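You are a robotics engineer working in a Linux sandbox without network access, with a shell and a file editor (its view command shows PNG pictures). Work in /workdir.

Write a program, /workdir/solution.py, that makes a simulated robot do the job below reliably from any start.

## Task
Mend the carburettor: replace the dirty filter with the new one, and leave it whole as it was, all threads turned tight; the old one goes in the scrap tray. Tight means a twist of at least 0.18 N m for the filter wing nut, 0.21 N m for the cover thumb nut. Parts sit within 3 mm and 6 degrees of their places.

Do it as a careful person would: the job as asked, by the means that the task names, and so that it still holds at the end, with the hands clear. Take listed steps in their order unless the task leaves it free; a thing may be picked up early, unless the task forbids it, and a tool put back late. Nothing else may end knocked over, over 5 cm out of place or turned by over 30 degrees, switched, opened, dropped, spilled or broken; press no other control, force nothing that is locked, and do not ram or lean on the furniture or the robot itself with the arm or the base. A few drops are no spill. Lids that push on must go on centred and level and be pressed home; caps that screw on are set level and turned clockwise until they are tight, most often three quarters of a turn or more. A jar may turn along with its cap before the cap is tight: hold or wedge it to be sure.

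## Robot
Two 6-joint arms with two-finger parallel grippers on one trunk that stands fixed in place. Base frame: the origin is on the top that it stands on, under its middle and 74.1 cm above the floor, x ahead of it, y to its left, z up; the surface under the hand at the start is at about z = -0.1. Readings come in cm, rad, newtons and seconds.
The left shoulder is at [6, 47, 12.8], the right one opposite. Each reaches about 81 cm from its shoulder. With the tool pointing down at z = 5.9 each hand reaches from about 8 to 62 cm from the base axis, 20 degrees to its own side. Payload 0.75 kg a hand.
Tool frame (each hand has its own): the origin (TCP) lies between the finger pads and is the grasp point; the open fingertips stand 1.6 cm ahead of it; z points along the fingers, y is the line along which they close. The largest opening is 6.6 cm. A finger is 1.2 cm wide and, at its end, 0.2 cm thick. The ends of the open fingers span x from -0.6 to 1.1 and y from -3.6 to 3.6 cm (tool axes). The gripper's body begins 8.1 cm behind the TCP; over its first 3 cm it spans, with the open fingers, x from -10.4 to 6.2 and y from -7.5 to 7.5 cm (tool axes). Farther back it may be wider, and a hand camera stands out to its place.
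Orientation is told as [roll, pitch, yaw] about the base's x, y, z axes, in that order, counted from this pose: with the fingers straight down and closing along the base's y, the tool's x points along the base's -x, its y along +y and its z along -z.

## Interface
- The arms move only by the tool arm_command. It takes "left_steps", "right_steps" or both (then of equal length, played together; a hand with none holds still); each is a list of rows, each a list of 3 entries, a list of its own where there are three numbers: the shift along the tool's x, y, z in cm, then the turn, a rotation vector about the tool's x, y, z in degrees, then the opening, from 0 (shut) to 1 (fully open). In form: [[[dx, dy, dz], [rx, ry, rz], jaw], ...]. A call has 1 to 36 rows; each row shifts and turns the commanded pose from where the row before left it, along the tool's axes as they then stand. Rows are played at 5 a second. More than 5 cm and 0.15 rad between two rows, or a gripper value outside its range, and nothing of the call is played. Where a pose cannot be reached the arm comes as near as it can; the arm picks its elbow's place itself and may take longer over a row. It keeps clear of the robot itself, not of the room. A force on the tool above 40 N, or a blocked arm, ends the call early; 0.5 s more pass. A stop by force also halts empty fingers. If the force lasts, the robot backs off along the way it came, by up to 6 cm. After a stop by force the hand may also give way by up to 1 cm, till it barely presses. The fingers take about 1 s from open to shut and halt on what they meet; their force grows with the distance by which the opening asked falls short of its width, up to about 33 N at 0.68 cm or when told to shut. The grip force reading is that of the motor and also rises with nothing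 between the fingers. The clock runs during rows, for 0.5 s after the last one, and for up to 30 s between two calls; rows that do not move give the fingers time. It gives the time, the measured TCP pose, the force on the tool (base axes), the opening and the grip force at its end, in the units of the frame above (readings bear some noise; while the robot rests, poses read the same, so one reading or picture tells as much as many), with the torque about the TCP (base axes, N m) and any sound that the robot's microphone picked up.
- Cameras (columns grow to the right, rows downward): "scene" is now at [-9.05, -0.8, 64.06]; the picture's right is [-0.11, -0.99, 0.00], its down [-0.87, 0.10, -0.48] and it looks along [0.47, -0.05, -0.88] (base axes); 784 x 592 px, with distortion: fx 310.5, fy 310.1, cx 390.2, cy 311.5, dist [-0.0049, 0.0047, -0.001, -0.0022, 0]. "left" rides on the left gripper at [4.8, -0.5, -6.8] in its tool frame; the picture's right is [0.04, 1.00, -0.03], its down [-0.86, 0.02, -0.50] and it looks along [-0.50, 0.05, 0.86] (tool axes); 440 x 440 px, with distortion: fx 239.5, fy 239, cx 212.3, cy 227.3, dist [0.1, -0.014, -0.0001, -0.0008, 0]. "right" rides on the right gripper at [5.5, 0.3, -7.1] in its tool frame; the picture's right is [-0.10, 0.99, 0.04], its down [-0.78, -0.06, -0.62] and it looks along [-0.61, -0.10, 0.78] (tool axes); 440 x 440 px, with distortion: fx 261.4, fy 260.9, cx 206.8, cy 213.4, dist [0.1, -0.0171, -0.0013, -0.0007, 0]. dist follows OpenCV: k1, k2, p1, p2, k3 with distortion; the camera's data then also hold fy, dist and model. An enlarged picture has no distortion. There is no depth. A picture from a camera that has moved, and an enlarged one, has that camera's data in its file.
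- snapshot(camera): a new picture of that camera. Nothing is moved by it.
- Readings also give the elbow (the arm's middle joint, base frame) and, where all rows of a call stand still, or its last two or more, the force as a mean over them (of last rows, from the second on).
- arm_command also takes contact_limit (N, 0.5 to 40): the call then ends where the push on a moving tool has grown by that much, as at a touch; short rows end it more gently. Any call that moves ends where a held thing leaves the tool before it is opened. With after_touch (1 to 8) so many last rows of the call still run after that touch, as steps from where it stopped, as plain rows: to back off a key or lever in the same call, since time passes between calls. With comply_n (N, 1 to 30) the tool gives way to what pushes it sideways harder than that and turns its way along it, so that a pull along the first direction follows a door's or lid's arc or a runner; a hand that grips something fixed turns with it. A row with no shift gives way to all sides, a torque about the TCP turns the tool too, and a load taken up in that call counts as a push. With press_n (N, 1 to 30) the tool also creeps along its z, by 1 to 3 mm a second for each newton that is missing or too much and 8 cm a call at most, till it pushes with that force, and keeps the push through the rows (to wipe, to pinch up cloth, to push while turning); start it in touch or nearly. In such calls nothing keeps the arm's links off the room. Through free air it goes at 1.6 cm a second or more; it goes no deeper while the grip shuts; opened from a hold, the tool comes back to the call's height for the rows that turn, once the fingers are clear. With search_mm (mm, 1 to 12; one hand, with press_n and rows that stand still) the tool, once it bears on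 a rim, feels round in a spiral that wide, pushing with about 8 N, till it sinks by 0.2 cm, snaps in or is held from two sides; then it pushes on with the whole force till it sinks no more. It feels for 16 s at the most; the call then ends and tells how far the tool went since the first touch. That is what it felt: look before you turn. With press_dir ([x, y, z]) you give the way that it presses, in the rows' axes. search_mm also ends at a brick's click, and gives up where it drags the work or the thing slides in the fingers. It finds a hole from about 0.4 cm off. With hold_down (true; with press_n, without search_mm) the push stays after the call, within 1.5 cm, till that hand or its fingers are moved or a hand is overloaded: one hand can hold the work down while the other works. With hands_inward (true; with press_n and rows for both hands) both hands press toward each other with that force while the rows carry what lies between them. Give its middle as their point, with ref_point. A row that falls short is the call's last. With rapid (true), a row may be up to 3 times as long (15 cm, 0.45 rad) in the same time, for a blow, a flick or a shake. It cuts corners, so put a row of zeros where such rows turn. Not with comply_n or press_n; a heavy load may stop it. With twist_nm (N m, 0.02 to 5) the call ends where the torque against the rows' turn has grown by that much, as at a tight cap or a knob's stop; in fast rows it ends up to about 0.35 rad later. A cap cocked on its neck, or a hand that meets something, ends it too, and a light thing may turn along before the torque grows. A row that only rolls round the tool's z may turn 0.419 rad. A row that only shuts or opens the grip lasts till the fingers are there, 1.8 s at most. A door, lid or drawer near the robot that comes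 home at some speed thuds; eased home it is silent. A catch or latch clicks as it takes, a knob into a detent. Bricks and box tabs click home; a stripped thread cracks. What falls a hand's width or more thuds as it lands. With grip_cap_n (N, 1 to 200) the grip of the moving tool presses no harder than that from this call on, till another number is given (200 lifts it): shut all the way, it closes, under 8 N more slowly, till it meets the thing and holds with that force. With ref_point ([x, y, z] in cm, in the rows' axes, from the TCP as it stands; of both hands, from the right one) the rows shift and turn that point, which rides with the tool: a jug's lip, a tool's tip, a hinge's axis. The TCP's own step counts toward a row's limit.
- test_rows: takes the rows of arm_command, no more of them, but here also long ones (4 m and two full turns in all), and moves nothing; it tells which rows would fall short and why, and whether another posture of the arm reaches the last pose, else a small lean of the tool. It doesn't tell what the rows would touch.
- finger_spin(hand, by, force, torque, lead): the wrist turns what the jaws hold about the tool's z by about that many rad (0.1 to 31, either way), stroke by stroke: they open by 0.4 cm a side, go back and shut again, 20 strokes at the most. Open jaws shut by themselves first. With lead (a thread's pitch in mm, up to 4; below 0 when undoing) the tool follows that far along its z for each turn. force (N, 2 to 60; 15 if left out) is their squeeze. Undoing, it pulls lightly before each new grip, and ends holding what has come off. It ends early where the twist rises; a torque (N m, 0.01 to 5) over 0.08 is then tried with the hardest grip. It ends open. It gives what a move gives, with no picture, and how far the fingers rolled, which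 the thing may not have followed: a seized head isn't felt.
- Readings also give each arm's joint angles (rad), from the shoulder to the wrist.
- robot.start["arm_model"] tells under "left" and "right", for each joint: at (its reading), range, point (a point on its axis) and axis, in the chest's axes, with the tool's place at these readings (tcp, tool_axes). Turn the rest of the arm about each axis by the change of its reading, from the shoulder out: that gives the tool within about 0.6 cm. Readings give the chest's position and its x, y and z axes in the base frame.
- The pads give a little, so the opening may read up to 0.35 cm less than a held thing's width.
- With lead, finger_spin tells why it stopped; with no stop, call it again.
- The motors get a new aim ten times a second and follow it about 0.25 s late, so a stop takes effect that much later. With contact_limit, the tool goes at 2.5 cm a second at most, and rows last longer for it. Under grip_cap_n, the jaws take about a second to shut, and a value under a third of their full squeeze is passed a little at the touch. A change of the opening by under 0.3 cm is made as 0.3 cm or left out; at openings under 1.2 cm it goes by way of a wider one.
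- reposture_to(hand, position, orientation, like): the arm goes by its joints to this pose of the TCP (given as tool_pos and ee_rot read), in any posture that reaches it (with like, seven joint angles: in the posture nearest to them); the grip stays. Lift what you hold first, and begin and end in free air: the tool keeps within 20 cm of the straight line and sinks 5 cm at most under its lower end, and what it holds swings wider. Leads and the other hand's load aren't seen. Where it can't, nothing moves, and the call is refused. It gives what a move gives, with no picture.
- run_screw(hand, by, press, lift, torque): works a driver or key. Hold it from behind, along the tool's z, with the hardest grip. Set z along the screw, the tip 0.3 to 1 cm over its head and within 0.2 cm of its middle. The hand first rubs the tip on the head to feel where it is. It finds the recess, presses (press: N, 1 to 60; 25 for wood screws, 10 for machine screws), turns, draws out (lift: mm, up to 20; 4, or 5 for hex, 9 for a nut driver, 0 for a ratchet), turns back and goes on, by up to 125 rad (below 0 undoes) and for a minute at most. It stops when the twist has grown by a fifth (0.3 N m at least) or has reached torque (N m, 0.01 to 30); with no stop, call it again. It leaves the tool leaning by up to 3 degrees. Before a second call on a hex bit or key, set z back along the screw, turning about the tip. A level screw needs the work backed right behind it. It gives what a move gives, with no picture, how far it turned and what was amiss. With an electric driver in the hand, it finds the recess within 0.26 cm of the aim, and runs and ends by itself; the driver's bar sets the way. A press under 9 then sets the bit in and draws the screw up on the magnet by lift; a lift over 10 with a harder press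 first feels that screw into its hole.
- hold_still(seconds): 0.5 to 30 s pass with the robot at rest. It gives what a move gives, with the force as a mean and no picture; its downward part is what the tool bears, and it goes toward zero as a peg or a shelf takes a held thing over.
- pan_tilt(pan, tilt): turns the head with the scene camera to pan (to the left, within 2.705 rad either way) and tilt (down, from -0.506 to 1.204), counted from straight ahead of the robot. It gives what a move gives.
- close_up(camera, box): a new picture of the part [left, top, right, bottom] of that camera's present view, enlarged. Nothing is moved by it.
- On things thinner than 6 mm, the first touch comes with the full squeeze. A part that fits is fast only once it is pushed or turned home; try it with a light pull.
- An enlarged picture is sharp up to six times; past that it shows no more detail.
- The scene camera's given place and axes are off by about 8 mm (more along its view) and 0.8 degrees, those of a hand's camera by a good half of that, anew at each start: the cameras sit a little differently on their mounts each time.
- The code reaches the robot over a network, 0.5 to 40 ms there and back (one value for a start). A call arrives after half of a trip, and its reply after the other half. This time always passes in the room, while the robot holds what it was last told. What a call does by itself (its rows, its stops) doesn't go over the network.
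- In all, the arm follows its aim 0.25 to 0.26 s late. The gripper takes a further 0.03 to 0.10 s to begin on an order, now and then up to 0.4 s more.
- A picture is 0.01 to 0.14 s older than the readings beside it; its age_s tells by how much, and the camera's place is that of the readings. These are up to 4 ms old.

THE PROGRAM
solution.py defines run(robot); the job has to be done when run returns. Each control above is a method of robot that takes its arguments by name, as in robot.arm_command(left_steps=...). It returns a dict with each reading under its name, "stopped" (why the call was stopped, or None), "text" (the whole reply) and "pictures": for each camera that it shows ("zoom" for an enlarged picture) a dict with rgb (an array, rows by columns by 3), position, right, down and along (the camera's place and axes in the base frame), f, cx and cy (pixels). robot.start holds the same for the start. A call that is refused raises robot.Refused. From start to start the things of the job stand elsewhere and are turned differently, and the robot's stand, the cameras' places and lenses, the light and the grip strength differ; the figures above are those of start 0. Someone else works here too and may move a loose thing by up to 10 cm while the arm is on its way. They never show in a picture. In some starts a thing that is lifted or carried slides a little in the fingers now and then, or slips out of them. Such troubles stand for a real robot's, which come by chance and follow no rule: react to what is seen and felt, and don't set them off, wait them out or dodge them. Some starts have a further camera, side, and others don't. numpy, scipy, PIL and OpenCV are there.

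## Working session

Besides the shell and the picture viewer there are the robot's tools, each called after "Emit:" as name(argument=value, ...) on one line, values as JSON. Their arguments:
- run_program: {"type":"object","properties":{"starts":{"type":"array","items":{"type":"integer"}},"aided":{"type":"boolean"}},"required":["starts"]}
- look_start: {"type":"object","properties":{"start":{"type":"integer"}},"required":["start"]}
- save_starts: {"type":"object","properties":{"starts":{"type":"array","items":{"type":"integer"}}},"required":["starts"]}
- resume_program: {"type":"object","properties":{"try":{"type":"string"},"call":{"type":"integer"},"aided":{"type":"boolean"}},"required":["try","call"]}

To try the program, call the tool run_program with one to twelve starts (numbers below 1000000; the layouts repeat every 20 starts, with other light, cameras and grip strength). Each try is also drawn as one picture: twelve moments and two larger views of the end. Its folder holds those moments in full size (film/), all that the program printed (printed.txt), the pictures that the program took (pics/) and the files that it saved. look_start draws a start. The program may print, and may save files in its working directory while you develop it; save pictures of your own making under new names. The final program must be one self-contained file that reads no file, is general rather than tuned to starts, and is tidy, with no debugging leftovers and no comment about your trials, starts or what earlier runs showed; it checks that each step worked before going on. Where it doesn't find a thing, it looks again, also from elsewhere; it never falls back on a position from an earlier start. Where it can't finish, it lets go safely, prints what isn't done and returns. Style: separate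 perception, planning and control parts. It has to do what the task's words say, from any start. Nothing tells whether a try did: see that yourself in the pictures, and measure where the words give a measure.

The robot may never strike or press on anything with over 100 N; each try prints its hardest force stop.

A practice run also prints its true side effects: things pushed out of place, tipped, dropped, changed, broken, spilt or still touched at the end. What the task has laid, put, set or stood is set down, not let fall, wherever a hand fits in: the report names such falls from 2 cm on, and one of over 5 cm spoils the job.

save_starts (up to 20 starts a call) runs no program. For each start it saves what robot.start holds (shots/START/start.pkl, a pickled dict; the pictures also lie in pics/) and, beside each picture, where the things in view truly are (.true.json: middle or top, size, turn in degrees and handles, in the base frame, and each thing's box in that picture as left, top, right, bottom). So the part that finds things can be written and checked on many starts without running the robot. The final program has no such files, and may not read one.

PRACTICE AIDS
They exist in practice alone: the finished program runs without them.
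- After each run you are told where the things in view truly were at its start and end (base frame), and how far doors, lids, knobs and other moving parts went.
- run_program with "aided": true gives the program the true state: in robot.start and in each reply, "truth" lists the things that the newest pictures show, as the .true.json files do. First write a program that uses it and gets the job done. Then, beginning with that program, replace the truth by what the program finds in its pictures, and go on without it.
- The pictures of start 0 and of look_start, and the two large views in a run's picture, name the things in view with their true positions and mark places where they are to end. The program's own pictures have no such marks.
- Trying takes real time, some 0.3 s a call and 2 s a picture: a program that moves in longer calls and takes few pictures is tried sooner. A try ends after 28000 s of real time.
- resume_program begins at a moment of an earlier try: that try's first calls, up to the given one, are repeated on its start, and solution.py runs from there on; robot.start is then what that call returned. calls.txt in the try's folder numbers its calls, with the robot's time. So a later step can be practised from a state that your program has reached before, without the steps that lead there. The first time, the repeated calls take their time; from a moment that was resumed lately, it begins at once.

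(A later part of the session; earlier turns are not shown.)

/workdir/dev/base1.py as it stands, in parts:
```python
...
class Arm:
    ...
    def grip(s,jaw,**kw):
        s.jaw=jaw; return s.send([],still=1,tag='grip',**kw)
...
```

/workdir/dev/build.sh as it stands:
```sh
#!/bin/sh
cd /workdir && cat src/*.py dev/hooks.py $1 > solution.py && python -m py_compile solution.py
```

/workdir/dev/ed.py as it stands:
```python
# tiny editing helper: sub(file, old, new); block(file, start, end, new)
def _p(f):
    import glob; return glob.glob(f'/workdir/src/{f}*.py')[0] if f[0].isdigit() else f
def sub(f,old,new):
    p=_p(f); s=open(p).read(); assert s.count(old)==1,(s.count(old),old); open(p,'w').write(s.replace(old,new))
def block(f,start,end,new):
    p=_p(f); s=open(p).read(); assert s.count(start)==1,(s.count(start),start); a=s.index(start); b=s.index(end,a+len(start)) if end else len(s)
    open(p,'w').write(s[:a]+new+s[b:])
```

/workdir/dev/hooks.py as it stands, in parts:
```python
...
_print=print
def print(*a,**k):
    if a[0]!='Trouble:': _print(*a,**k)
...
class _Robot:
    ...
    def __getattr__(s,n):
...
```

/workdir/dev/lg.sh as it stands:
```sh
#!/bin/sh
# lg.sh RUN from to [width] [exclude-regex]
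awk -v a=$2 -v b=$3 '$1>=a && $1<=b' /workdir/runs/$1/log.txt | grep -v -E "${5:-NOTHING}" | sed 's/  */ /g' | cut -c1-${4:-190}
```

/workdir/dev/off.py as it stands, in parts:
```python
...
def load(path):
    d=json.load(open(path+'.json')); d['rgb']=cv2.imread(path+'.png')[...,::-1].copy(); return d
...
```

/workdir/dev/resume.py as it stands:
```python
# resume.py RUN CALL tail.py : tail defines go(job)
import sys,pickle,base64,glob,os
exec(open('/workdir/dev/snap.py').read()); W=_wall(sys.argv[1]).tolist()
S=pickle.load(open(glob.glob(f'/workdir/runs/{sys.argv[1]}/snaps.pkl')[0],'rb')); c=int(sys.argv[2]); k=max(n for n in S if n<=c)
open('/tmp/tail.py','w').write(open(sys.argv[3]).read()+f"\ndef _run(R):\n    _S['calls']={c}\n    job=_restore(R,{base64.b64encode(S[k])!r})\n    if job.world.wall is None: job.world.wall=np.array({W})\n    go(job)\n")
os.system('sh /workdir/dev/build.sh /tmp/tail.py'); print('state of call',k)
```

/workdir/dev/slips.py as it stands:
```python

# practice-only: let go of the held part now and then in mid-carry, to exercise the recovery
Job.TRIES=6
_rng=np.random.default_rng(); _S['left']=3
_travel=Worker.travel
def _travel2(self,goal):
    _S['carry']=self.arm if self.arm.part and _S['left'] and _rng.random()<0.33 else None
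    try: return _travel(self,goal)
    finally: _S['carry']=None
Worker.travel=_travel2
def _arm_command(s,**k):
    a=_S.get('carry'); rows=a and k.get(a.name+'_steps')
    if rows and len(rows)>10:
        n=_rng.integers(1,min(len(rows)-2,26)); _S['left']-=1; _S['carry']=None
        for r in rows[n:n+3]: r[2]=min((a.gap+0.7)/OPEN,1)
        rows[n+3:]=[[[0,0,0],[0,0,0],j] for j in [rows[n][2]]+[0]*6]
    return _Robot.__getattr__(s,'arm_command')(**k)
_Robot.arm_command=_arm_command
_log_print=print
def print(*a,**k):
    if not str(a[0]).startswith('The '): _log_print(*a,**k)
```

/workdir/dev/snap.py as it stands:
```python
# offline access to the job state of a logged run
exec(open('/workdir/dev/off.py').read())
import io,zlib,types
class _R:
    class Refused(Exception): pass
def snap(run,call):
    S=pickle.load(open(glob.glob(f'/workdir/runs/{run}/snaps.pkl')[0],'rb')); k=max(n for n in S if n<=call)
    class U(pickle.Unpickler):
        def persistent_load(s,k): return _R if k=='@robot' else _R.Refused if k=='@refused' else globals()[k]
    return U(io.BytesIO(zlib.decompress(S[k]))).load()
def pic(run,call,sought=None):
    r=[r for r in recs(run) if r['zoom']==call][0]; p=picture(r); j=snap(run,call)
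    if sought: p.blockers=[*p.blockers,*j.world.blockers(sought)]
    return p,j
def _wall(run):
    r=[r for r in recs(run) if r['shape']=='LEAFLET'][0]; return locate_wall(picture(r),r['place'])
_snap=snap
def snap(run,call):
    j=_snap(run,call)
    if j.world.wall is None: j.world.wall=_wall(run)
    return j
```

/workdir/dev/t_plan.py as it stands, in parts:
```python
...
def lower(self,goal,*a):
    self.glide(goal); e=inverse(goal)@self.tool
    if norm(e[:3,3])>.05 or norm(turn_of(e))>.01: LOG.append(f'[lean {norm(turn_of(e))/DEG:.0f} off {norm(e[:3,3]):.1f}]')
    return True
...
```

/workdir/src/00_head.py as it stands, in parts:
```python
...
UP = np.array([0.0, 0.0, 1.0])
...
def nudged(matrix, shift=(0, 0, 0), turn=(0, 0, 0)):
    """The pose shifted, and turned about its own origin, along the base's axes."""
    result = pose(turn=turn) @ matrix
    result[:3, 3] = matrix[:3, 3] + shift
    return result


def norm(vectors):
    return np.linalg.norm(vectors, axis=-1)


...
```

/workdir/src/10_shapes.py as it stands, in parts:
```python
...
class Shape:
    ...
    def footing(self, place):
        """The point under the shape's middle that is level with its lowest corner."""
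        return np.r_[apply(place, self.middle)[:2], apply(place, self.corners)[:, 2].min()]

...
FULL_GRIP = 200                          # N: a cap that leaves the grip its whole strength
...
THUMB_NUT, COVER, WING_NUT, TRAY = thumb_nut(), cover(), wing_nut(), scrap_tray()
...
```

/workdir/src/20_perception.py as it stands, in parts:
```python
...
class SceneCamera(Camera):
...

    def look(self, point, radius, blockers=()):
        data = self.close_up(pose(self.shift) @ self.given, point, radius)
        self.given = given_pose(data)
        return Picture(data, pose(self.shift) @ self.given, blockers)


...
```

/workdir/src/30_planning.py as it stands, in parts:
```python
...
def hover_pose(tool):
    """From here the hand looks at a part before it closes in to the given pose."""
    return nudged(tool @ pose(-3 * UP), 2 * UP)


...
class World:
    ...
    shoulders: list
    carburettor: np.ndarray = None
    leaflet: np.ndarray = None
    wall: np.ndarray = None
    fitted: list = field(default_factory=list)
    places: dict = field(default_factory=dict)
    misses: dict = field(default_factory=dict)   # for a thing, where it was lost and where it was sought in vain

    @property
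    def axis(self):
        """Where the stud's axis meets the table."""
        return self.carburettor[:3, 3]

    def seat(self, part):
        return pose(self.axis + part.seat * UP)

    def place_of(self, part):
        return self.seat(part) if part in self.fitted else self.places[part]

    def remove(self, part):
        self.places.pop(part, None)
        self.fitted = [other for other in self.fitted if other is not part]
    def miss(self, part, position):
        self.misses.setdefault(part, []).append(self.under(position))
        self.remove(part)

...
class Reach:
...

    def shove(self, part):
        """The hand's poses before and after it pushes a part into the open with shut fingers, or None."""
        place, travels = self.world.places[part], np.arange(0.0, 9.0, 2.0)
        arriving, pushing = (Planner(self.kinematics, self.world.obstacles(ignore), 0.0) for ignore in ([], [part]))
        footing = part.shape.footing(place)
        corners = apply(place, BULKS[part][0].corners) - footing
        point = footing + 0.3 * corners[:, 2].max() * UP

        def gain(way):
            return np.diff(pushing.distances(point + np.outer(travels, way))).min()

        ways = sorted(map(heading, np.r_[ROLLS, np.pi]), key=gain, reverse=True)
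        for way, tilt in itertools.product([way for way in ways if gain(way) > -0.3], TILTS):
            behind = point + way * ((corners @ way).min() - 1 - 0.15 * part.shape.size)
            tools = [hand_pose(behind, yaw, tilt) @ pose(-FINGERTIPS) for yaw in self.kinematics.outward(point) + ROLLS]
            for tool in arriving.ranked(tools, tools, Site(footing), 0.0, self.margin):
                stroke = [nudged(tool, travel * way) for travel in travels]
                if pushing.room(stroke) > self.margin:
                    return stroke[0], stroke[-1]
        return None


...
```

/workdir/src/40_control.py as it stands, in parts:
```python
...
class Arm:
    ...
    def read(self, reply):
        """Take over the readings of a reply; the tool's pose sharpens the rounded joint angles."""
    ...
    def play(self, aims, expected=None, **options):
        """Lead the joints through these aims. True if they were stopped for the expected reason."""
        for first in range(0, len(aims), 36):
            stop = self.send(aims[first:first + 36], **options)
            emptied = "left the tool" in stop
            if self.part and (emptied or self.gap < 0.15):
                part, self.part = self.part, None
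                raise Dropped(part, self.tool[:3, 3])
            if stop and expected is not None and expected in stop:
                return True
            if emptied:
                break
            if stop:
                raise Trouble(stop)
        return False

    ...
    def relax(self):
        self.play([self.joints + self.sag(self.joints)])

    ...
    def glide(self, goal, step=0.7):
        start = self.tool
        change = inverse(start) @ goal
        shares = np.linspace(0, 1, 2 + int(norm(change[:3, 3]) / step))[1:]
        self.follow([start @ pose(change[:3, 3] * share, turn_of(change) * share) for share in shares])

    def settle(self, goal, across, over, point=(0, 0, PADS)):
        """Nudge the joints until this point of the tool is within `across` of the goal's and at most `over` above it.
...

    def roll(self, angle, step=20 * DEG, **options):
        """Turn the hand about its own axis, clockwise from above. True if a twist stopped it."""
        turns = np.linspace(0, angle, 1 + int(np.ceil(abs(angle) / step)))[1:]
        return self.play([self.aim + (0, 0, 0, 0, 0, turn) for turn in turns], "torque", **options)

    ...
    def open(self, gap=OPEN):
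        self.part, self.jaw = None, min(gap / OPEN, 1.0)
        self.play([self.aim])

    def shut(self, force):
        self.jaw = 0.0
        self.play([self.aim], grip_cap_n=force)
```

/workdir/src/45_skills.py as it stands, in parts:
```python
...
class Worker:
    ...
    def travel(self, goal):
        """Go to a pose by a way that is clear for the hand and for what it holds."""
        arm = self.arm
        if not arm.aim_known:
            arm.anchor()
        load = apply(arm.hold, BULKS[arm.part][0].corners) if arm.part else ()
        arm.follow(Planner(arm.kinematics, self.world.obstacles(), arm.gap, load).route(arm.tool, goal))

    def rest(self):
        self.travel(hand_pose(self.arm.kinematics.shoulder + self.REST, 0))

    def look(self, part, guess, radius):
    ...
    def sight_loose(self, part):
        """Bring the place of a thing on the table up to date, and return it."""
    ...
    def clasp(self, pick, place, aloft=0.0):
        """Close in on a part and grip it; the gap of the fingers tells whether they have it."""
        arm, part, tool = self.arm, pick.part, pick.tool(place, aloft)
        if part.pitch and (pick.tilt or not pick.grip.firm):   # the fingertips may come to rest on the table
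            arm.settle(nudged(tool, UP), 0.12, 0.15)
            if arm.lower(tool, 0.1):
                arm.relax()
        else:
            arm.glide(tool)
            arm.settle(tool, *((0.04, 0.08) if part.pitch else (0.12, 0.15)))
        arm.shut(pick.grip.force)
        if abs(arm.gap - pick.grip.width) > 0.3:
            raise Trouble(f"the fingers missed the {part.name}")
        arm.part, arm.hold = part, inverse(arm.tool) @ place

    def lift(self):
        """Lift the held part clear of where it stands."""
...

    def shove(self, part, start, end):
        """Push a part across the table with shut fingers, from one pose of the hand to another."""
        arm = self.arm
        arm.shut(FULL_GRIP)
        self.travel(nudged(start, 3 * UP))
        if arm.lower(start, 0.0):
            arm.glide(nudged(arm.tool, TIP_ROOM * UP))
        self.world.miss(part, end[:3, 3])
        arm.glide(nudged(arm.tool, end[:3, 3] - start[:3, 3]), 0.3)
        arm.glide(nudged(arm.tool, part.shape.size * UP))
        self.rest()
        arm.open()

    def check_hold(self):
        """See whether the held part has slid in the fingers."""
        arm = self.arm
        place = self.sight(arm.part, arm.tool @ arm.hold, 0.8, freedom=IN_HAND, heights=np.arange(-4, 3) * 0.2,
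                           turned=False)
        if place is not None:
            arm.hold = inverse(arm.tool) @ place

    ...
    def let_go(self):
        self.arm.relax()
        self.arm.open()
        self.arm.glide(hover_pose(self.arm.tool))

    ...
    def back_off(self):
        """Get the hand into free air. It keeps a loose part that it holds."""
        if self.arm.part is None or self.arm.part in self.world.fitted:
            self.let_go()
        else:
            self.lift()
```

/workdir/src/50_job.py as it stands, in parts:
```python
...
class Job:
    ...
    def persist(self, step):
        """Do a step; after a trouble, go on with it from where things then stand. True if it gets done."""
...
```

```bash
cd /workdir && cat dev/plays.py; python - <<'E'
import pickle,numpy as np
np.set_printoptions(precision=2,suppress=True,linewidth=200)
for run,rs in (('057_start411',[(615,625),(631,640),(649,656)]),('055_start408',[(620,628)])):
  for p in pickle.load(open(f'/workdir/runs/{run}/plays.pkl','rb')):
    if any(a<=p[0]<=b for a,b in rs): print(p[0],p[2],p[2]-p[3],p[4],p[7])
E
```

```text
exec(open('/workdir/dev/off.py').read())
P=pickle.load(open(glob.glob(f'/workdir/runs/{sys.argv[1]}/plays.pkl')[0],'rb'))
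a,b=map(int,sys.argv[2:4]); last=None
np.set_printoptions(precision=1)
for c,n,aim,q,F,M,gap,known,tool,T,mom in P:
    if a<=c<=b and last: print(c,'daim',(aim-last[0])*1e3,'dq',(q-last[1])*1e3,'lead',(aim-q-Arm.sag(q))*1e3,'F',F,'p',np.round(apply(tool,(0,0,PADS)),2).tolist(),gap)
    last=aim,q
615 [ 0.01 -0.19  1.47 -0.05  1.84  0.04] [-0.01 -0.02  0.03 -0.06 -0.06 -0.01] [ 4.8 -0.3  4.2] True
616 [-0.35  0.34  0.89 -0.39  1.91  1.64] [-0.03 -0.01 -0.04 -0.04 -0.03  0.02] [-7.9  2.2 -5.2] True
617 [-0.7   0.98  0.74 -0.37  1.82  2.53] [-0.04  0.04 -0.17 -0.02  0.05 -0.02] [ 1.8 -1.   2.9] True
618 [-0.7   1.    0.76 -0.37  1.77  2.53] [-0.04  0.04 -0.19 -0.02  0.05 -0.02] [-6.4  5.3  0.5] True
619 [-0.7   1.01  0.76 -0.37  1.76  2.54] [-0.04  0.04 -0.19 -0.03  0.05 -0.02] [-7.4  6.6  1.6] True
620 [-0.7   1.01  0.77 -0.37  1.75  2.54] [-0.04  0.04 -0.18 -0.03  0.05 -0.02] [-7.9  6.7  0.4] True
621 [-0.7   1.01  0.77 -0.37  1.75  2.54] [-0.04  0.05 -0.2  -0.02  0.06 -0.02] [-6.8  6.6  0.6] True
622 [-0.54  0.76  1.31 -0.29  1.56  2.71] [-0.04 -0.   -0.1  -0.02  0.01 -0.  ] [ 6.  -6.2 -0.1] True
623 [-0.51  0.59  1.29 -0.27  1.79  2.65] [-0.04 -0.   -0.11 -0.04  0.   -0.01] [ 0.4  0.  -4.3] True
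624 [-0.07 -0.07  1.41 -0.39  1.77  1.52] [-0.02 -0.02  0.02 -0.05 -0.06  0.  ] [ 4.6 -0.5  3.3] True
625 [ 0.01 -0.17  1.46 -0.05  1.84  0.04] [-0.01 -0.01  0.01 -0.06 -0.06 -0.01] [-4.4 -1.  -4.6] True
631 [-1.31  0.02  2.28  0.81  1.17 -2.19] [ 0.01  0.06 -0.07  0.08 -0.05 -0.07] [-1.5  3.5  0.2] True
633 [-1.22  0.11  2.33  0.92  1.03 -2.27] [ 0.01  0.06 -0.06  0.07 -0.04 -0.06] [-1.2 -2.3  2.7] True
634 [-1.22  0.15  2.34  0.94  1.   -2.32] [ 0.    0.06 -0.08  0.08 -0.04 -0.07] [-2.3  4.   2.5] True
635 [-1.22  0.17  2.31  0.92  0.99 -2.34] [-0.    0.06 -0.08  0.07 -0.03 -0.07] [-2.3  4.9  1.2] True
636 [-1.23  0.17  2.29  0.91  1.05 -2.34] [-0.01  0.06 -0.08  0.07 -0.03 -0.07] [-0.6  4.2 -1.6] True
637 [-1.23  0.17  2.33  0.91  1.03 -2.34] [-0.01  0.06 -0.07  0.07 -0.04 -0.06] [ 2.3 -3.8 -1. ] True
638 [-1.23  0.17  2.32  0.9   1.02 -2.34] [-0.    0.06 -0.08  0.07 -0.04 -0.06] [-1.9  2.9  0.1] True
639 [-1.23  0.17  2.3   0.89  1.   -2.34] [-0.    0.05 -0.08  0.06 -0.04 -0.06] [-1.6  3.7  1.4] True
640 [-1.23  0.17  2.29  0.89  1.05 -2.32] [-0.    0.05 -0.07  0.07 -0.03 -0.06] [-1.6  3.5 -0.9] True
649 [-1.22  0.17  2.28  0.84  1.04 -2.34] [ 0.01  0.05 -0.08  0.06 -0.04 -0.06] [-1.5  3.8  0.2] True
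650 [-1.22  0.17  2.28  0.84  1.04 -2.34] [ 0.    0.05 -0.08  0.06 -0.04 -0.06] [-2.4  3.2 -0.8] True
651 [-1.22  0.17  2.28  0.84  1.04 -2.34] [-0.    0.05 -0.08  0.06 -0.04 -0.06] [-2.3  2.2  0. ] True
652 [-1.22  0.11  2.35  0.78  1.07 -2.28] [-0.    0.05 -0.05  0.06 -0.05 -0.05] [ 1.4 -3.8 -3.4] True
653 [-1.22  0.11  2.35  0.78  1.07 -2.28] [-0.    0.05 -0.06  0.07 -0.05 -0.06] [-0.1 -4.  -1.8] True
654 [-1.31 -0.08  2.3   0.61  1.32 -2.13] [-0.09 -0.1  -0.11 -0.07  0.16  0.07] [ 2.8 -3.6 -3. ] True
655 [-1.22  0.01  2.4   0.68  1.16 -2.2 ] [-0.   -0.01 -0.01 -0.   -0.   -0.  ] [ 1.8 -4.  -2.4] False
656 [-1.22  0.01  2.4   0.68  1.16 -2.2 ] [-0.   -0.01 -0.01 -0.   -0.   -0.  ] [ 1.8 -3.2 -2. ] False
620 [ 0.38  0.12  2.35  1.59  0.37 -2.09] [-0.01 -0.   -0.    0.01  0.   -0.01] [0.2 1.7 3.1] True
622 [ 0.43  0.29  2.29  1.91  0.39 -2.41] [ 0.   -0.   -0.01  0.    0.01 -0.01] [-3.9 -2.7  3. ] True
623 [ 0.42  0.33  2.32  1.99  0.4  -2.51] [-0.01  0.01 -0.    0.01  0.01 -0.01] [-3.6 -2.5  8.8] True
624 [ 0.42  0.32  2.31  2.01  0.41 -2.51] [-0.    0.   -0.    0.01  0.   -0.01] [-1.  -1.1  4.9] True
625 [ 0.42  0.32  2.31  2.02  0.41 -2.51] [-0. -0. -0.  0.  0. -0.] [-1.2  0.4  3.9] True
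626 [ 0.42  0.31  2.33  2.04  0.42 -2.51] [ 0.   -0.   -0.    0.    0.    0.01] [1.4 1.6 1.6] True
627 [ 0.42  0.31  2.33  2.07  0.43 -2.51] [ 0.   -0.01  0.    0.01  0.01 -0.  ] [ 1.3 -0.1 -0.7] True
628 [ 0.42  0.31  2.34  2.1   0.44 -2.51] [ 0.   -0.01  0.    0.01  0.   -0.  ] [1.  1.1 2. ] True
```

```bash
cd /workdir && python - <<'E'
s=open('dev/slips.py').read()
s=s.replace("""[0]*6]
""","""[0]*6]
        r=_Robot.__getattr__(s,'arm_command')(**k); r['stopped']=r['stopped'] or 'the held thing left the tool'; return r
""")
open('dev/slips.py','w').write(s)
E
sh dev/lg.sh 055_start409 170 184 160 'none$|TRAY|THUMB|NEW'; cat > /tmp/t.py <<'E'
def go(job):
    Job.TRIES=4; job.upset=False; job.busy=None; _print(job.persist(partial(job.take_off,COVER))); job.persist(job.withdraw)
E
python dev/resume.py 055_start409 180 /tmp/t.py
```

```text
 170 312 . shut (1) | l [0.01 0.02 17.39] y-62 t -0.3 F [0.1 2.8 1.1] M -0.10 gap 3.91
 171 318 park <T cover [24.6, 12.0, 24.1] y-93 t0>
 171 318 set_down Site[6. 21. -0.16] y-90
 172 322 SOUND heard: thud
 172 322 !! travel Dropped the cover slipped from the fingers <T cover [23.3, 11.8, 14.7] y-91 t28>
 172 322 back_off
 175 327 look_over
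 176 328 . anchor (1) | l [-6.24 1.08 35.35] y-70 t -0.0 F [-1.4 8.1 -7.] M 0.08 gap 6.60
 180 334 take_off cover
 181 334 locate[7.8s] #181 COVER 0.45 d [33.38 -19.01 0.] [47.11 -5.48 4.14] yaw 90 lean [2.78 87.22]
 181 334 confirm cover [47.11 -5.48 4.14] yaw 90 lean [2.78 87.22]
 184 352 locate[0.7s] #184 COVER 0.53 d [6.34 5.25 -0.06] [49.07 4.37 4.08] yaw -97 lean [-9.03 -80.9]
 184 352 take_off wing nut
 184 352 unscrew wing nut
state of call 177
```

Emit:
resume_program(try="055_start409", call=180, aided=true)

```text
start 409: the program ran to its end; ended at 416 s after 22 calls; force stops 0; side effects: none; picture: runs/058_start409/film.png
truly, at the start (base frame, cm): new filter middle [30.1, -7.1, 2.7], turned 85.0 degrees; filter cover middle [24.6, 12.0, 13.2], turned -93.0 degrees; cover thumb nut middle [24.6, 12.0, 18.7], turned -10.0 degrees; scrap tray top [15.8, -19.3, 0.2], turned -102.0 degrees; leaflet middle [53.6, 8.5, 13.1], turned -96.0 degrees; scrap tray middle [15.8, -19.3, 1.4], turned -102.0 degrees
truly, at the end (base frame, cm): new filter middle [30.1, -7.1, 2.7], turned 85.0 degrees; filter cover middle [6.0, 20.8, 4.4], turned 169.0 degrees; filter wing nut middle [24.6, 12.0, 15.4], turned -119.0 degrees; cover thumb nut middle [18.3, 26.8, 0.6], turned -87.0 degrees; dirty filter middle [24.6, 12.0, 11.5], turned -93.0 degrees; scrap tray top [15.8, -19.3, 0.2], turned -102.0 degrees; scrap tray middle [15.8, -19.3, 1.4], turned -102.0 degrees
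True
peak 14 cpu 39
```

```bash
cd /workdir && sh dev/lg.sh 058_start409 180 200 180 'none$|TRAY|THUMB|NEW'; sh dev/lg.sh 055_start405 368 380 120 'none$|TRAY|THUMB|NEW' | head -12;  sh dev/lg.sh 055_start402 357 368 120 'none$|TRAY|THUMB|NEW'| head -12; cat > /tmp/t.py <<'E'
def go(job):
    Job.TRIES=4; job.upset=False; job.busy=None
    for k in job.workers: k.arm.aim_known=False
    _print(job.persist(partial(job.put_on,WING_NUT))); job.persist(job.withdraw)
E
python dev/resume.py 055_start402 367 /tmp/t.py
```

```text
 180 0 take_off cover
 181 0 locate[0.6s] #181 COVER none <T new f [30.1, -7.1, 2.7] y85 t0> <T cover [23.3, 11.8, 14.7] y-91 t28> <T thumb [18.3, 26.8, 0.6] y-87 t0> <T dirty [24.6, 12.0, 11.5] y-93 t0
 181 0 find_askew cover
 182 0 locate[0.8s] #182 COVER 0.68 d [0.28 -0.59 -0.98] [24.06 11.82 9.33] yaw 178 lean [-16.05 -1.05] <T wing [24.6, 12.0, 15.4] y-119 t0>
 182 0 locate[0.8s] #182 COVER 0.88 d [3.29 -0.27 -0.68] [25.57 12.14 10.17] yaw -173 lean [-27. -3.33]
 182 0 locate[0.7s] #182 COVER 0.79 d [0.43 -0.47 -2.92] [22.71 11.93 15.9] yaw 179 lean [26.66 1.97] v
 182 0 locate[0.7s] #182 COVER 0.67 d [-2.55 -1.02 -0.98] [21.23 11.38 18.39] yaw -168 lean [13.15 0.38] v
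 182 0 fetch cover Site[24.58 12.4 8.64] y0 (left)
 182 0 take Pick(cover w3.9 y7 t10)
 184 374 locate[0.0s] #184 COVER none <T leafl [53.6, 8.5, 13.1] y-96 t0>
 184 374 locate[0.6s] #184 COVER 0.54 d [8.65 -2.34 0.73] [27.53 9.53 4.87] yaw -62 lean [-36.9 53.1] v
 184 374 locate[0.5s] #184 COVER 0.84 d [4.13 0.58 0.36] [25.31 12.45 10.64] yaw -160 lean [-27.06 -4.09]
 184 374 locate[0.5s] #184 COVER 0.68 d [1.72 0.32 -0.14] [21.68 12.19 17.08] yaw 179 lean [46.15 -3.5] v
 184 374 locate[0.5s] #184 COVER 0.74 d [1.05 0.03 -1.52] [22.24 11.9 16.73] yaw -160 lean [26.09 6.78] v
 184 374 locate[0.5s] #184 COVER 0.67 d [-0.59 0.12 -1.39] [22.09 11.98 17.41] yaw -166 lean [14.42 6.33] v
 186 383 . settle (0) | l [-3.19 -0.61 18.4] y9 t 9.8 F [-0.7 -0.9 2.2] M -0.01 gap 6.60
 187 384 . shut (1) | l [-3.1 -0.59 18.4] y9 t 10.1 F [-0.1 -0.7 4.7] M -0.11 gap 3.83
 188 391 park <T cover [23.4, 11.8, 25.7] y-91 t28>
 188 391 set_down Site[6. 21. -0.16] y-90
 190 398 locate[0.1s] #190 COVER 0.83 d [-0.07 -0.05 -0.03] [5.92 20.77 2.74] yaw 100 lean [0.41 0.22] HOLD [-2.55 -0.06 9.07] yaw -11 lean [17.43 0.39] v <T cover [6.0, 20.6, 7.2]
 198 404 . lower (8) True | l [-18.64 8.53 8.63] y-90 t -17.2 F [-2.2 2.7 13.7] M -0.10 gap 3.83 foot [-18.66 8.51 0.08] <T cover [6.0, 20.8, 4.4] y169 t0>
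 368 1165 SOUND heard: thud <T dirty [28.4, 9.0, 22.4] y-89 t0>
 368 1165 !! travel Dropped the dirty filter slipped from the fingers <T dirty [28.5, 9.1, 11.4] y-92 t0>
 368 1165 back_off
 371 1169 look_over
 372 1170 . anchor (1) | r [-1.87 -6.43 30.41] y62 t 29.0 F [3.1 10. 5.6] M -0.08 gap 6.56
 378 1179 locate[0.2s] #378 COVER 0.84 d [-0.42 -0.35 0.01] [5.56 20.6 -0.13] yaw -33 lean [0.03 0.05]
 379 1179 scrap dirty filter
 380 1179 locate[13.7s] #380 DIRTY_FILTER 0.41 d [1.56 3.9 0.02] [25.15 7.2 2.68] yaw 91 lean [0.76 -89.18] v
 380 1179 confirm dirty filter [25.15 7.2 2.68] yaw 91 lean [0.76 -89.18] v
 357 768 SOUND heard: thud
 357 768 !! travel Dropped the wing nut slipped from the fingers <T wing [1.6, 35.5, 0.3] y-172 t0>
 357 768 back_off
 360 772 look_over
 361 773 . anchor (1) | l [-20.45 21.94 23.2] y-202 t 0.0 F [0.7 -0.1 -1.1] M -0.06 gap 6.60
 366 786 locate[0.1s] #366 COVER 0.74 d [0.08 0.75 0.04] [24.19 30.79 -0.27] yaw 32 lean [-0.08 -0.04]
 367 786 locate[0.1s] #367 DIRTY_FILTER 0.62 d [-0.82 -0.31 0.03] [20.35 -15.89 0.45] yaw -3 lean [0.1 0.72]
 367 786 put_on wing nut
 368 786 locate[1.7s] #368 WING_NUT 0.81 d [3.29 7.42 0.04] [1.27 36.59 -0.27] yaw 7 lean [-0.31 -0.21]
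 368 786 fetch wing nut Site[18.46 7.1 14.29] y0 (left)
 368 786 !! fetch Trouble the wing nut is out of reach
 368 786 look_over
state of call 363
```

Emit:
resume_program(try="055_start402", call=367, aided=true)

```text
start 402: the program ran to its end; ended at 926 s after 58 calls; force stops 0; side effects: none; picture: runs/059_start402/film.png
truly, at the start (base frame, cm): new filter middle [29.7, -1.9, 2.3], turned -44.0 degrees; filter cover middle [18.1, 6.9, 12.9], turned -86.0 degrees; cover thumb nut middle [18.1, 6.9, 18.3], turned -86.0 degrees; scrap tray top [21.4, -15.1, -0.2], turned 180.0 degrees; scrap tray middle [21.4, -15.1, 1.0], turned 180.0 degrees; leaflet middle [48.8, 12.1, 12.7], turned -90.0 degrees
truly, at the end (base frame, cm): new filter middle [18.1, 6.8, 11.1], turned -54.0 degrees; filter cover middle [23.9, 29.8, 4.0], turned -19.0 degrees; filter wing nut middle [1.6, 35.5, 0.3], turned -172.0 degrees; cover thumb nut middle [11.8, 24.1, 0.2], turned 175.0 degrees; dirty filter middle [20.6, -15.7, 2.7], turned -90.0 degrees; scrap tray top [21.4, -15.1, -0.2], turned 180.0 degrees; scrap tray middle [21.4, -15.1, 1.0], turned 180.0 degrees
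False
peak 16 cpu 37 ['372:left arm falls short', '386:left arm falls short', '400:left arm falls short', '414:left arm falls short']
```

```bash
cd /workdir && sh dev/lg.sh 059_start402 367 378 180 'none$|TRAY|THUMB|NEW'; python - <<'E'
import pickle,numpy as np
np.set_printoptions(precision=2,suppress=True,linewidth=200)
for run,rs in (('059_start402',[(369,377)]),):
  for p in pickle.load(open(f'/workdir/runs/{run}/plays.pkl','rb')):
    if any(a<=p[0]<=b for a,b in rs): print(p[0],p[2],p[2]-p[3],p[4],p[7],p[8][:3,3])
E
```

```text
 367 0 put_on wing nut
 368 0 locate[3.0s] #368 WING_NUT 0.82 d [3.29 7.42 0.04] [1.27 36.59 -0.27] yaw 7 lean [-0.28 -0.2] <T new f [18.1, 6.8, 11.1] y-54 t0> <T cover [23.9, 29.8, 4.0] y-19 t0> <T wing
 368 0 fetch wing nut Site[18.46 7.1 14.29] y0 (left)
 368 0 shove wing nut
 368 0 shove wing nut [-2.2 38.02 1.37] yaw 46 lean [29.68 30.31] v [3.93 32.88 1.37] yaw 46 lean [29.68 30.31] v
 369 794 . shut (1) | l [11.56 39.9 30.09] y-0 t 0.0 F [-3.9 -0.1 -3.5] M -0.09 gap 0.00
 370 795 . anchor (1) | l [11.65 39.96 30.14] y0 t -0.1 F [-3.9 -1. -5.1] M 0.00 gap 0.00
 372 805 !! travel Trouble the left arm falls short
 372 805 back_off
 375 809 look_over
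 376 810 . anchor (1) | l [-20.96 29.01 13.67] y-135 t -44.8 F [0.4 1. -3.2] M 0.06 gap 6.60
369 [ 0.01 -0.15  1.44 -0.02  1.85  0.04] [ 0.01  0.   -0.02 -0.    0.   -0.  ] [-3.9 -0.1 -3.5] False [30.01 46.99 30.68]
370 [ 0.01 -0.15  1.44 -0.02  1.85  0.04] [ 0.01 -0.   -0.02 -0.    0.   -0.  ] [-3.9 -1.  -5.1] False [30.11 47.06 30.72]
371 [-2.34 -0.21  1.8  -0.    2.16  0.05] [-0.    0.01  0.    0.   -0.01 -0.  ] [ 0.  -0.8  2.8] True [-2.22 38.07 25.65]
372 [-2.33  0.28  2.21 -0.01  1.46  0.05] [ 0.01  0.16  0.06  0.   -0.22 -0.01] [-1.  -0.8  2.8] True [-2.31 38.06  9.79]
373 [-2.33  0.11  2.14 -0.01  1.68  0.05] [ 0.   -0.01 -0.01 -0.    0.   -0.  ] [-0.1 -0.5  2.1] False [-2.31 38.06  9.79]
374 [-2.33  0.11  2.14 -0.01  1.68  0.05] [-0.03 -0.01 -0.01 -0.05 -0.    0.  ] [  9.8 -12.5   4.4] False [-1.35 37.22  9.77]
375 [-2.32  0.08  1.99  0.03  1.84  0.06] [-0.01 -0.03 -0.02 -0.01  0.    0.01] [ 1.2 -0.1 -3.9] False [-2.71 35.71 13.79]
376 [-2.32  0.08  1.99  0.03  1.84  0.06] [-0.   -0.02 -0.01 -0.    0.    0.  ] [ 0.4  1.  -3.2] False [-2.96 35.67 14.  ]
377 [-0.43 -0.14  1.43 -0.02  1.99  0.06] [ 0.   -0.02  0.   -0.   -0.01 -0.  ] [ 2.5 -1.8  2. ] True [26.01 37.74 31.04]
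```

```bash
cd /workdir && python - <<'E'
exec(open('dev/ed.py').read())
sub('45','''        self.travel(nudged(start, 3 * UP))
        if arm.lower''','''        self.travel(hover_pose(start))
        arm.glide(nudged(start, UP))
        if arm.lower''')
sub('45','''        if self.arm.part is None or self.arm.part in self.world.fitted:
            self.let_go()
        else:
            self.lift()
''','''        arm = self.arm
        if arm.is_shut:
            arm.glide(hover_pose(arm.tool))
            arm.open()
        elif arm.part is None or arm.part in self.world.fitted:
            self.let_go()
        else:
            self.lift()
''')
sub('40','''    def look(self, point, radius, blockers=()):
        data = self.camera''','''    @property
    def is_shut(self):
        return self.gap < 0.15

    def look(self, point, radius, blockers=()):
        data = self.camera''')
sub('40','''(emptied or self.gap < 0.15)''','''(emptied or self.is_shut)''')
E
python dev/resume.py 055_start402 367 /tmp/t.py
```

```text
state of call 363
```

Emit:
resume_program(try="055_start402", call=367, aided=true)

```text
start 402: the program ran to its end; ended at 1314 s after 195 calls; force stops 0; side effects: none; picture: runs/060_start402/film.png
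truly, at the start (base frame, cm): new filter middle [29.7, -1.9, 2.3], turned -44.0 degrees; filter cover middle [18.1, 6.9, 12.9], turned -86.0 degrees; cover thumb nut middle [18.1, 6.9, 18.3], turned -86.0 degrees; scrap tray top [21.4, -15.1, -0.2], turned 180.0 degrees; scrap tray middle [21.4, -15.1, 1.0], turned 180.0 degrees; leaflet middle [48.8, 12.1, 12.7], turned -90.0 degrees
truly, at the end (base frame, cm): new filter middle [18.1, 6.8, 11.1], turned -54.0 degrees; filter cover middle [23.9, 29.8, 4.0], turned -19.0 degrees; filter wing nut middle [-1.8, 33.9, 0.0], turned -84.0 degrees; cover thumb nut middle [11.8, 24.1, 0.2], turned 175.0 degrees; dirty filter middle [20.6, -15.7, 2.7], turned -90.0 degrees; scrap tray top [21.4, -15.1, -0.2], turned 180.0 degrees; scrap tray middle [21.4, -15.1, 1.0], turned 180.0 degrees
False
peak 7 cpu 191 ['400:left arm falls short', '439:left arm falls short', '497:fingers missed wing nut', '553:fingers missed wing nut']
```

```bash
cd /workdir && sh dev/lg.sh 060_start402 367 560 210 'none$|TRAY|THUMB|NEW|COVER|DIRTY|look_over|put_on|anchor|shove wing nut$|WING_NUT 0.[45]|shut.*31\.|shut.*30\.' | cut -c1-200 | head -70
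```

```text
 368 0 locate[3.3s] #368 WING_NUT 0.79 d [3.29 7.42 0.04] [1.27 36.6 -0.27] yaw 7 lean [-0.3 -0.34] <T new f [18.1, 6.8, 11.1] y-54 t0> <T cover [23.9, 29.8, 4.0] y-19 t0> <T wing [1.6, 35.5, 0.3] y-1
 368 0 fetch wing nut Site[18.46 7.1 14.29] y0 (left)
 368 0 shove wing nut [-2.2 38.02 1.37] yaw 46 lean [29.69 30.31] v [3.93 32.88 1.37] yaw 46 lean [29.69 30.31] v
 378 812 . lower (5) False | l [-20.25 31.29 1.32] y-135 t -45.0 F [-0.2 -0.9 2.] M 0.00 gap 0.00
 385 833 locate[3.3s] #385 WING_NUT 0.79 d [3.29 7.42 0.04] [1.27 36.59 -0.27] yaw 7 lean [-0.24 -0.25] <T leafl [48.8, 12.1, 12.7] y-90 t0>
 385 833 shove wing nut [-2.2 38.02 1.37] yaw 46 lean [29.69 30.31] v [3.93 32.88 1.37] yaw 46 lean [29.69 30.31] v
 397 862 . lower (8) False | l [-20.72 30.8 2.45] y-134 t -45.1 F [0.1 -2.1 3.] M -0.10 gap 0.00
 400 872 !! travel Trouble the left arm falls short
 400 872 back_off
 409 882 locate[2.8s] #409 WING_NUT 0.80 d [3.29 7.42 0.04] [1.27 36.59 -0.27] yaw 7 lean [-0.26 -0.21]
 409 882 fetch wing nut Site[18.46 7.1 14.29] y0 (left)
 409 882 shove wing nut [-2.2 38.02 1.37] yaw 46 lean [29.69 30.31] v [3.93 32.88 1.37] yaw 46 lean [29.69 30.31] v
 417 907 . lower (4) False | l [-20.21 31.33 1.48] y-134 t -45.0 F [-1.8 0. 2.5] M 0.10 gap 0.00
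 424 929 locate[3.2s] #424 WING_NUT 0.79 d [3.29 7.42 0.04] [1.27 36.59 -0.27] yaw 7 lean [-0.26 -0.27]
 424 929 shove wing nut [-2.2 38.02 1.37] yaw 46 lean [29.69 30.31] v [3.93 32.88 1.37] yaw 46 lean [29.69 30.31] v
 436 959 . lower (8) False | l [-20.84 30.75 2.74] y-134 t -44.8 F [-1.1 -1.5 2.3] M 0.05 gap 0.00
 439 969 !! travel Trouble the left arm falls short
 439 969 back_off
 448 980 locate[3.4s] #448 WING_NUT 0.79 d [3.29 7.42 0.04] [1.27 36.59 -0.27] yaw 7 lean [-0.29 -0.26]
 448 980 fetch wing nut Site[18.46 7.1 14.29] y0 (left)
 448 980 shove wing nut [-2.2 38.02 1.37] yaw 46 lean [29.69 30.31] v [3.93 32.88 1.37] yaw 46 lean [29.69 30.31] v
 457 1006 . lower (5) False | l [-20.36 31.28 1.21] y-134 t -44.9 F [-0.4 -0.6 2.7] M 0.00 gap 0.00
 464 1028 locate[3.1s] #464 WING_NUT 0.77 d [6.37 6.39 0.02] [4.34 35.56 -0.29] yaw 93 lean [-0.06 -0.76] <T wing [4.7, 34.5, 0.3] y-87 t0>
 464 1028 shove wing nut [7.71 34.43 1.35] yaw 82 lean [5.81 44.41] v [-0.29 34.43 1.35] yaw 82 lean [5.81 44.41] v
 473 1048 . lower (5) False | l [-10.78 27.97 1.03] y-98 t -45.1 F [-0.7 1.2 3.] M 0.11 gap 0.00
 480 1068 locate[3.5s] #480 WING_NUT none <T wing [0.3, 33.5, 0.2] y-71 t90>
 480 1068 locate[5.8s] #480 WING_NUT 0.75 d [3.55 5.67 0.01] [0.68 34.84 0.5] yaw -71 lean [-70.85 -19.15]
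 480 1068 take Pick(wing nut w3.65 y19 t45)
 483 1095 locate[1.2s] #483 WING_NUT 0.64 d [2.06 -0.8 -0.17] [1.08 33.76 0.32] yaw -71 lean [-70.72 -19.28]
 483 1095 take Pick(wing nut w3.65 y19 t45)
 485 1100 locate[1.3s] #485 WING_NUT 0.65 d [1.62 0.12 -0.14] [1.05 33.6 0.35] yaw -71 lean [-71.13 -18.86]
 491 1110 . settle (5) | l [-18.61 26.17 2.3] y19 t 44.9 F [1.1 2.1 0.2] M 0.12 gap 6.60
 496 1114 . lower (5) False | l [-19.2 25.59 1.4] y19 t 44.2 F [-0.5 0.8 1.7] M 0.06 gap 6.60
 497 1118 . shut (1) | l [-19.08 25.55 1.38] y19 t 44.6 F [1.4 1.5 0.9] M -0.02 gap 0.00 <T wing [0.5, 34.4, 0.2] y-78 t90>
 497 1118 !! clasp Trouble the fingers missed the wing nut
 497 1118 back_off
 506 1132 locate[4.6s] #506 WING_NUT 0.70 d [-0.17 2.19 0.01] [0.88 35.79 0.36] yaw -77 lean [-76.75 -13.23]
 506 1132 fetch wing nut Site[18.46 7.1 14.29] y0 (left)
 506 1132 shove wing nut [3.13 34.49 1.51] yaw 102 lean [-8.77 43.67] v [-4.87 34.49 1.51] yaw 102 lean [-8.77 43.67] v
 514 1155 . lower (4) False | l [-16.27 27.41 1.52] y-77 t -44.8 F [0. 0.6 2.1] M 0.05 gap 0.00
 521 1176 locate[2.7s] #521 WING_NUT none <T wing [-1.8, 33.9, 0.0] y-84 t127>
 521 1176 locate[4.2s] #521 WING_NUT 0.71 d [2.64 0.45 0.01] [-2.92 34.95 0.82] yaw 96 lean [53. 4.82] v
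 521 1176 take Pick(wing nut w3.65 y-174 t-30)
 525 1222 locate[0.8s] #525 WING_NUT 0.60 d [0.44 -1.21 -0.56] [-2.44 33.8 0.3] yaw 96 lean [50.02 4.04] v
 525 1222 take Pick(wing nut w3.65 y5 t30)
 529 1269 locate[1.2s] #529 WING_NUT 0.73 d [-0.04 -0.12 -0.15] [-2.52 33.75 0.66] yaw 97 lean [52.39 5.64] v
 546 1286 . settle (16) | l [-21.58 25.66 2.59] y8 t 27.9 F [0.3 0.1 -3.1] M 0.08 gap 6.57
 552 1294 . lower (6) False | l [-22.35 25.17 2.15] y9 t 27.8 F [-4.3 -2.8 -2.4] M 0.00 gap 6.57
 553 1298 . shut (1) | l [-22.29 25.23 2.12] y9 t 27.7 F [-2.6 -1.6 -2.9] M -0.03 gap 0.00
 553 1298 !! clasp Trouble the fingers missed the wing nut
 553 1298 back_off
```

```bash
cd /workdir && python - <<'E'
exec(open('dev/ed.py').read())
block('45','    def shove(self','    def check_hold','''    def shove(self, part, start, end):
        """Push a part with shut fingers from one pose of the hand to another, if it lies where this was planned for."""
        arm, expected = self.arm, part.shape.footing(self.world.places[part])
        arm.shut(FULL_GRIP)
        self.travel(hover_pose(start))
        if norm(part.shape.footing(self.sight_loose(part)) - expected) < 0.2 * part.shape.size:
            arm.touch_down(start, 0.3)
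            self.world.miss(part, end[:3, 3])
            arm.glide(nudged(arm.tool, end[:3, 3] - start[:3, 3]), 0.3)
            arm.glide(hover_pose(arm.tool))
        self.rest()
        arm.open()

''')
sub('45','''        if part.pitch and (pick.tilt or not pick.grip.firm):   # the fingertips may come to rest on the table
            arm.settle(nudged(tool, UP), 0.12, 0.15)
            if arm.lower(tool, 0.1):
                arm.relax()
''','''        if part.pitch and (pick.tilt or not pick.grip.firm):   # the fingertips have to sweep the table
            arm.touch_down(tool, 0.7)
''')
sub('40','''    def roll(self, angle''','''    def touch_down(self, goal, beyond):
        """Aim from just over the goal and step down at most `beyond` past it; rest lightly on what is met."""
        above = nudged(goal, UP)
        self.glide(above)
        self.settle(above, 0.12, 0.2)
        if self.lower(goal, beyond):
            self.relax()

    def roll(self, angle''')
E
python dev/resume.py 055_start402 367 /tmp/t.py
```

```text
state of call 363
```

Emit:
resume_program(try="055_start402", call=367, aided=true)

```text
start 402: the program ran to its end; ended at 1312 s after 249 calls; force stops 0; side effects: none; picture: runs/061_start402/film.png
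truly, at the start (base frame, cm): new filter middle [29.7, -1.9, 2.3], turned -44.0 degrees; filter cover middle [18.1, 6.9, 12.9], turned -86.0 degrees; cover thumb nut middle [18.1, 6.9, 18.3], turned -86.0 degrees; scrap tray top [21.4, -15.1, -0.2], turned 180.0 degrees; scrap tray middle [21.4, -15.1, 1.0], turned 180.0 degrees; leaflet middle [48.8, 12.1, 12.7], turned -90.0 degrees
truly, at the end (base frame, cm): new filter middle [18.1, 6.8, 11.1], turned -54.0 degrees; filter cover middle [23.9, 29.8, 4.0], turned -19.0 degrees; filter wing nut middle [18.1, 6.9, 14.9], turned 99.0 degrees; cover thumb nut middle [11.8, 24.1, 0.2], turned 175.0 degrees; dirty filter middle [20.6, -15.7, 2.7], turned -90.0 degrees; scrap tray top [21.4, -15.1, -0.2], turned 180.0 degrees; scrap tray middle [21.4, -15.1, 1.0], turned 180.0 degrees
The wing nut is tight: it bore a twist of 0.39 N m.
True
peak 24 cpu 42
```

```bash
cd /workdir && sh dev/lg.sh 061_start402 367 520 210 'none$|TRAY|THUMB|NEW|COVER|DIRTY|look_over|put_on|anchor|shove wing nut$|WING_NUT 0.[45]|shut.*31\.|shut.*30\.' | cut -c1-170 | head -40
```

```text
 368 0 locate[3.2s] #368 WING_NUT 0.79 d [3.29 7.42 0.04] [1.27 36.6 -0.27] yaw 7 lean [-0.3 -0.34] <T new f [18.1, 6.8, 11.1] y-54 t0> <T cover [23.9, 29.8, 4.0] y-19 t0
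 368 0 fetch wing nut Site[18.46 7.1 14.29] y0 (left)
 368 0 shove wing nut [-2.2 38.02 1.37] yaw 46 lean [29.69 30.31] v [3.93 32.88 1.37] yaw 46 lean [29.69 30.31] v
 373 806 locate[0.5s] #373 WING_NUT 0.84 d [0.26 -1.15 -0.2] [1.53 35.44 -0.51] yaw 9 lean [0.69 0.26]
 376 822 shove wing nut <T leafl [48.8, 12.1, 12.7] y-90 t0>
 377 824 shove wing nut [-1.89 36.84 1.13] yaw 49 lean [27.71 32.19] v [4.24 31.7 1.13] yaw 49 lean [27.71 32.19] v
 381 836 locate[0.5s] #381 WING_NUT 0.87 d [0.02 -0.03 -0.15] [1.56 35.42 -0.46] yaw 9 lean [0.42 0.29]
 383 841 . settle (1) | l [-19.92 30.16 1.9] y-131 t -45.3 F [0.4 -0.5 1.2] M -0.04 gap 0.00
 389 845 . lower (6) False | l [-19.96 30.21 0.44] y-131 t -44.9 F [-1. -1. 4.7] M 0.06 gap 0.00
 396 868 locate[2.8s] #396 WING_NUT 0.83 d [0.8 4.27 0.04] [5.04 35.97 -0.28] yaw 79 lean [-0.16 -0.75] <T wing [5.3, 34.9, 0.3] y-100 t0>
 396 868 shove wing nut [1.27 36.13 1.36] yaw 65 lean [17.37 39.87] v [8.78 33.4 1.36] yaw 65 lean [17.37 39.87] v
 400 884 locate[0.6s] #400 WING_NUT 0.83 d [0.24 -1.15 -0.16] [5.28 34.81 -0.48] yaw 81 lean [0.07 0.44]
 400 884 locate[0.8s] #400 WING_NUT 0.60 d [0.73 -1.19 -0.06] [5.08 34.77 0.74] yaw 92 lean [54.05 2.1] v
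 404 901 shove wing nut [1.54 34.98 1.16] yaw 67 lean [16.3 40.47] v [9.06 32.24 1.16] yaw 67 lean [16.3 40.47] v
 408 912 locate[0.5s] #408 WING_NUT 0.82 d [0.01 -0.05 -0.18] [5.28 34.77 -0.49] yaw 81 lean [-0.27 0.53]
 409 917 . settle (0) | l [-16.67 28.38 1.73] y-113 t -44.9 F [-0.3 0. 2.] M 0.07 gap 0.00
 414 921 . lower (5) False | l [-16.66 28.41 0.44] y-114 t -45.0 F [-2.2 -5.6 7.] M 0.11 gap 0.00
 421 942 locate[2.9s] #421 WING_NUT 0.77 d [1.02 1.96 0.03] [10.08 34.2 -0.28] yaw 91 lean [0.14 -0.6] <T wing [10.3, 33.2, 0.3] y-89 t0>
 421 942 take Pick(wing nut w1.42 y-112 t-30)
 424 957 locate[0.6s] #424 WING_NUT 0.80 d [0.23 -1.03 -0.2] [10.31 33.16 -0.52] yaw 91 lean [-0.3 0.34]
 424 957 take Pick(wing nut w1.42 y69 t30)
 428 977 locate[0.5s] #428 WING_NUT 0.70 d [0.06 -0.04 -0.21] [10.37 33.12 -0.52] yaw 91 lean [-0.3 0.39]
 431 984 . settle (1) | l [-8.05 25.96 2.15] y68 t 29.9 F [-1.1 -2.5 -1.1] M 0.07 gap 6.60
 438 989 . lower (7) True | l [-8.12 25.99 0.8] y68 t 30.1 F [-1.8 -2.2 23.5] M 0.13 gap 6.58
 441 994 set_down Site[6. 18. -0.31] y-10 <T wing [10.1, 33.0, 3.2] y-89 t1>
 451 1005 . lower (8) True | l [-12.75 10.95 0.95] y-10 t 30.6 F [-2.4 0.9 12.4] M 0.00 gap 1.39 foot [-12.52 10.92 -0.03] <T wing [5.7, 18.0, 0.3] y-168 t1>
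 454 1009 take Pick(wing nut w1.42 y-191 t0) <T wing [5.7, 18.0, 0.3] y-168 t0>
 457 1022 locate[0.6s] #457 WING_NUT 0.84 d [0.02 -0. 0.03] [5.95 18.02 -0.28] yaw 12 lean [0.12 0.48]
 460 1029 . settle (1) | l [-12.47 10.92 0.75] y-190 t 0.2 F [-1. -1. -0.3] M 0.00 gap 6.59
 461 1031 . shut (1) | l [-12.5 10.99 0.75] y-190 t 0.4 F [0. 2.4 1.4] M -0.07 gap 1.38 <T wing [5.7, 18.1, 0.3] y-168 t0>
 462 1033 start_thread <T wing [5.7, 18.0, 3.3] y-168 t0>
 462 1033 slip_on Site[18.46 7.1 14.29] y87 1.30
 466 1054 locate[0.1s] #466 WING_NUT 0.80 d [0.09 -0.03 0.] [18.5 6.98 19.48] yaw -70 lean [0.31 -0.29] HOLD [0.03 -0.02 1.62] yaw -22 lean [-0.06 -0.28] v <T wing [18.1,
 467 1055 . settle (1) | l [0.01 -0.02 19.98] y88 t 0.2 F [2.8 -8.8 2.3] M -0.07 gap 1.38 foot [0.02 -0.05 19.26] <T wing [18.1, 6.8, 19.4] y109 t1>
 481 1065 . lower (14) True | l [0. 0.01 16.18] y87 t -0.4 F [-0.8 2.9 9.4] M 0.12 gap 1.38 foot [0.02 -0.03 15.46] <T wing [18.1, 6.9, 15.6] y109 t0>
 482 1065 locate[0.1s] #482 WING_NUT 0.63 d [-0. 0.05 -0.04] [18.48 7.12 15.1] yaw -70 lean [-0.58 0.7] HOLD [-0.02 -0.01 1.66] yaw -23 lean [-0.24 0.16] v
 484 1074 . roll (2) False | l [-0.01 0.03 16.03] y-233 t -0.6 F [-1.3 3.7 7.6] M 0.06 gap 1.38 foot [-0.01 0.04 15.27] <T wing [18.1, 6.9, 15.5] y150 t0>
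 486 1076 . tug (2) False | l [-0.02 0.02 16.04] y-233 t 0.1 F [0.3 -0.5 -1.2] M 0.01 gap 1.38 foot [-0.02 0.04 15.28] <T wing [18.1, 6.9, 15.5] y149 t0>
 489 1080 tighten wing nut
 492 1092 locate[0.4s] #492 WING_NUT 0.60 d [0.02 -0.02 0.56] [18.48 7.08 14.85] yaw 150 lean [0.01 0.05]
```

```bash
cd /workdir && python dev/lint.py; rm -rf backup/src_062; cp -r src backup/src_062; sh dev/build.sh dev/slips.py
```

```text
nodoc wing_nut; nodoc run; 1984 lines
```

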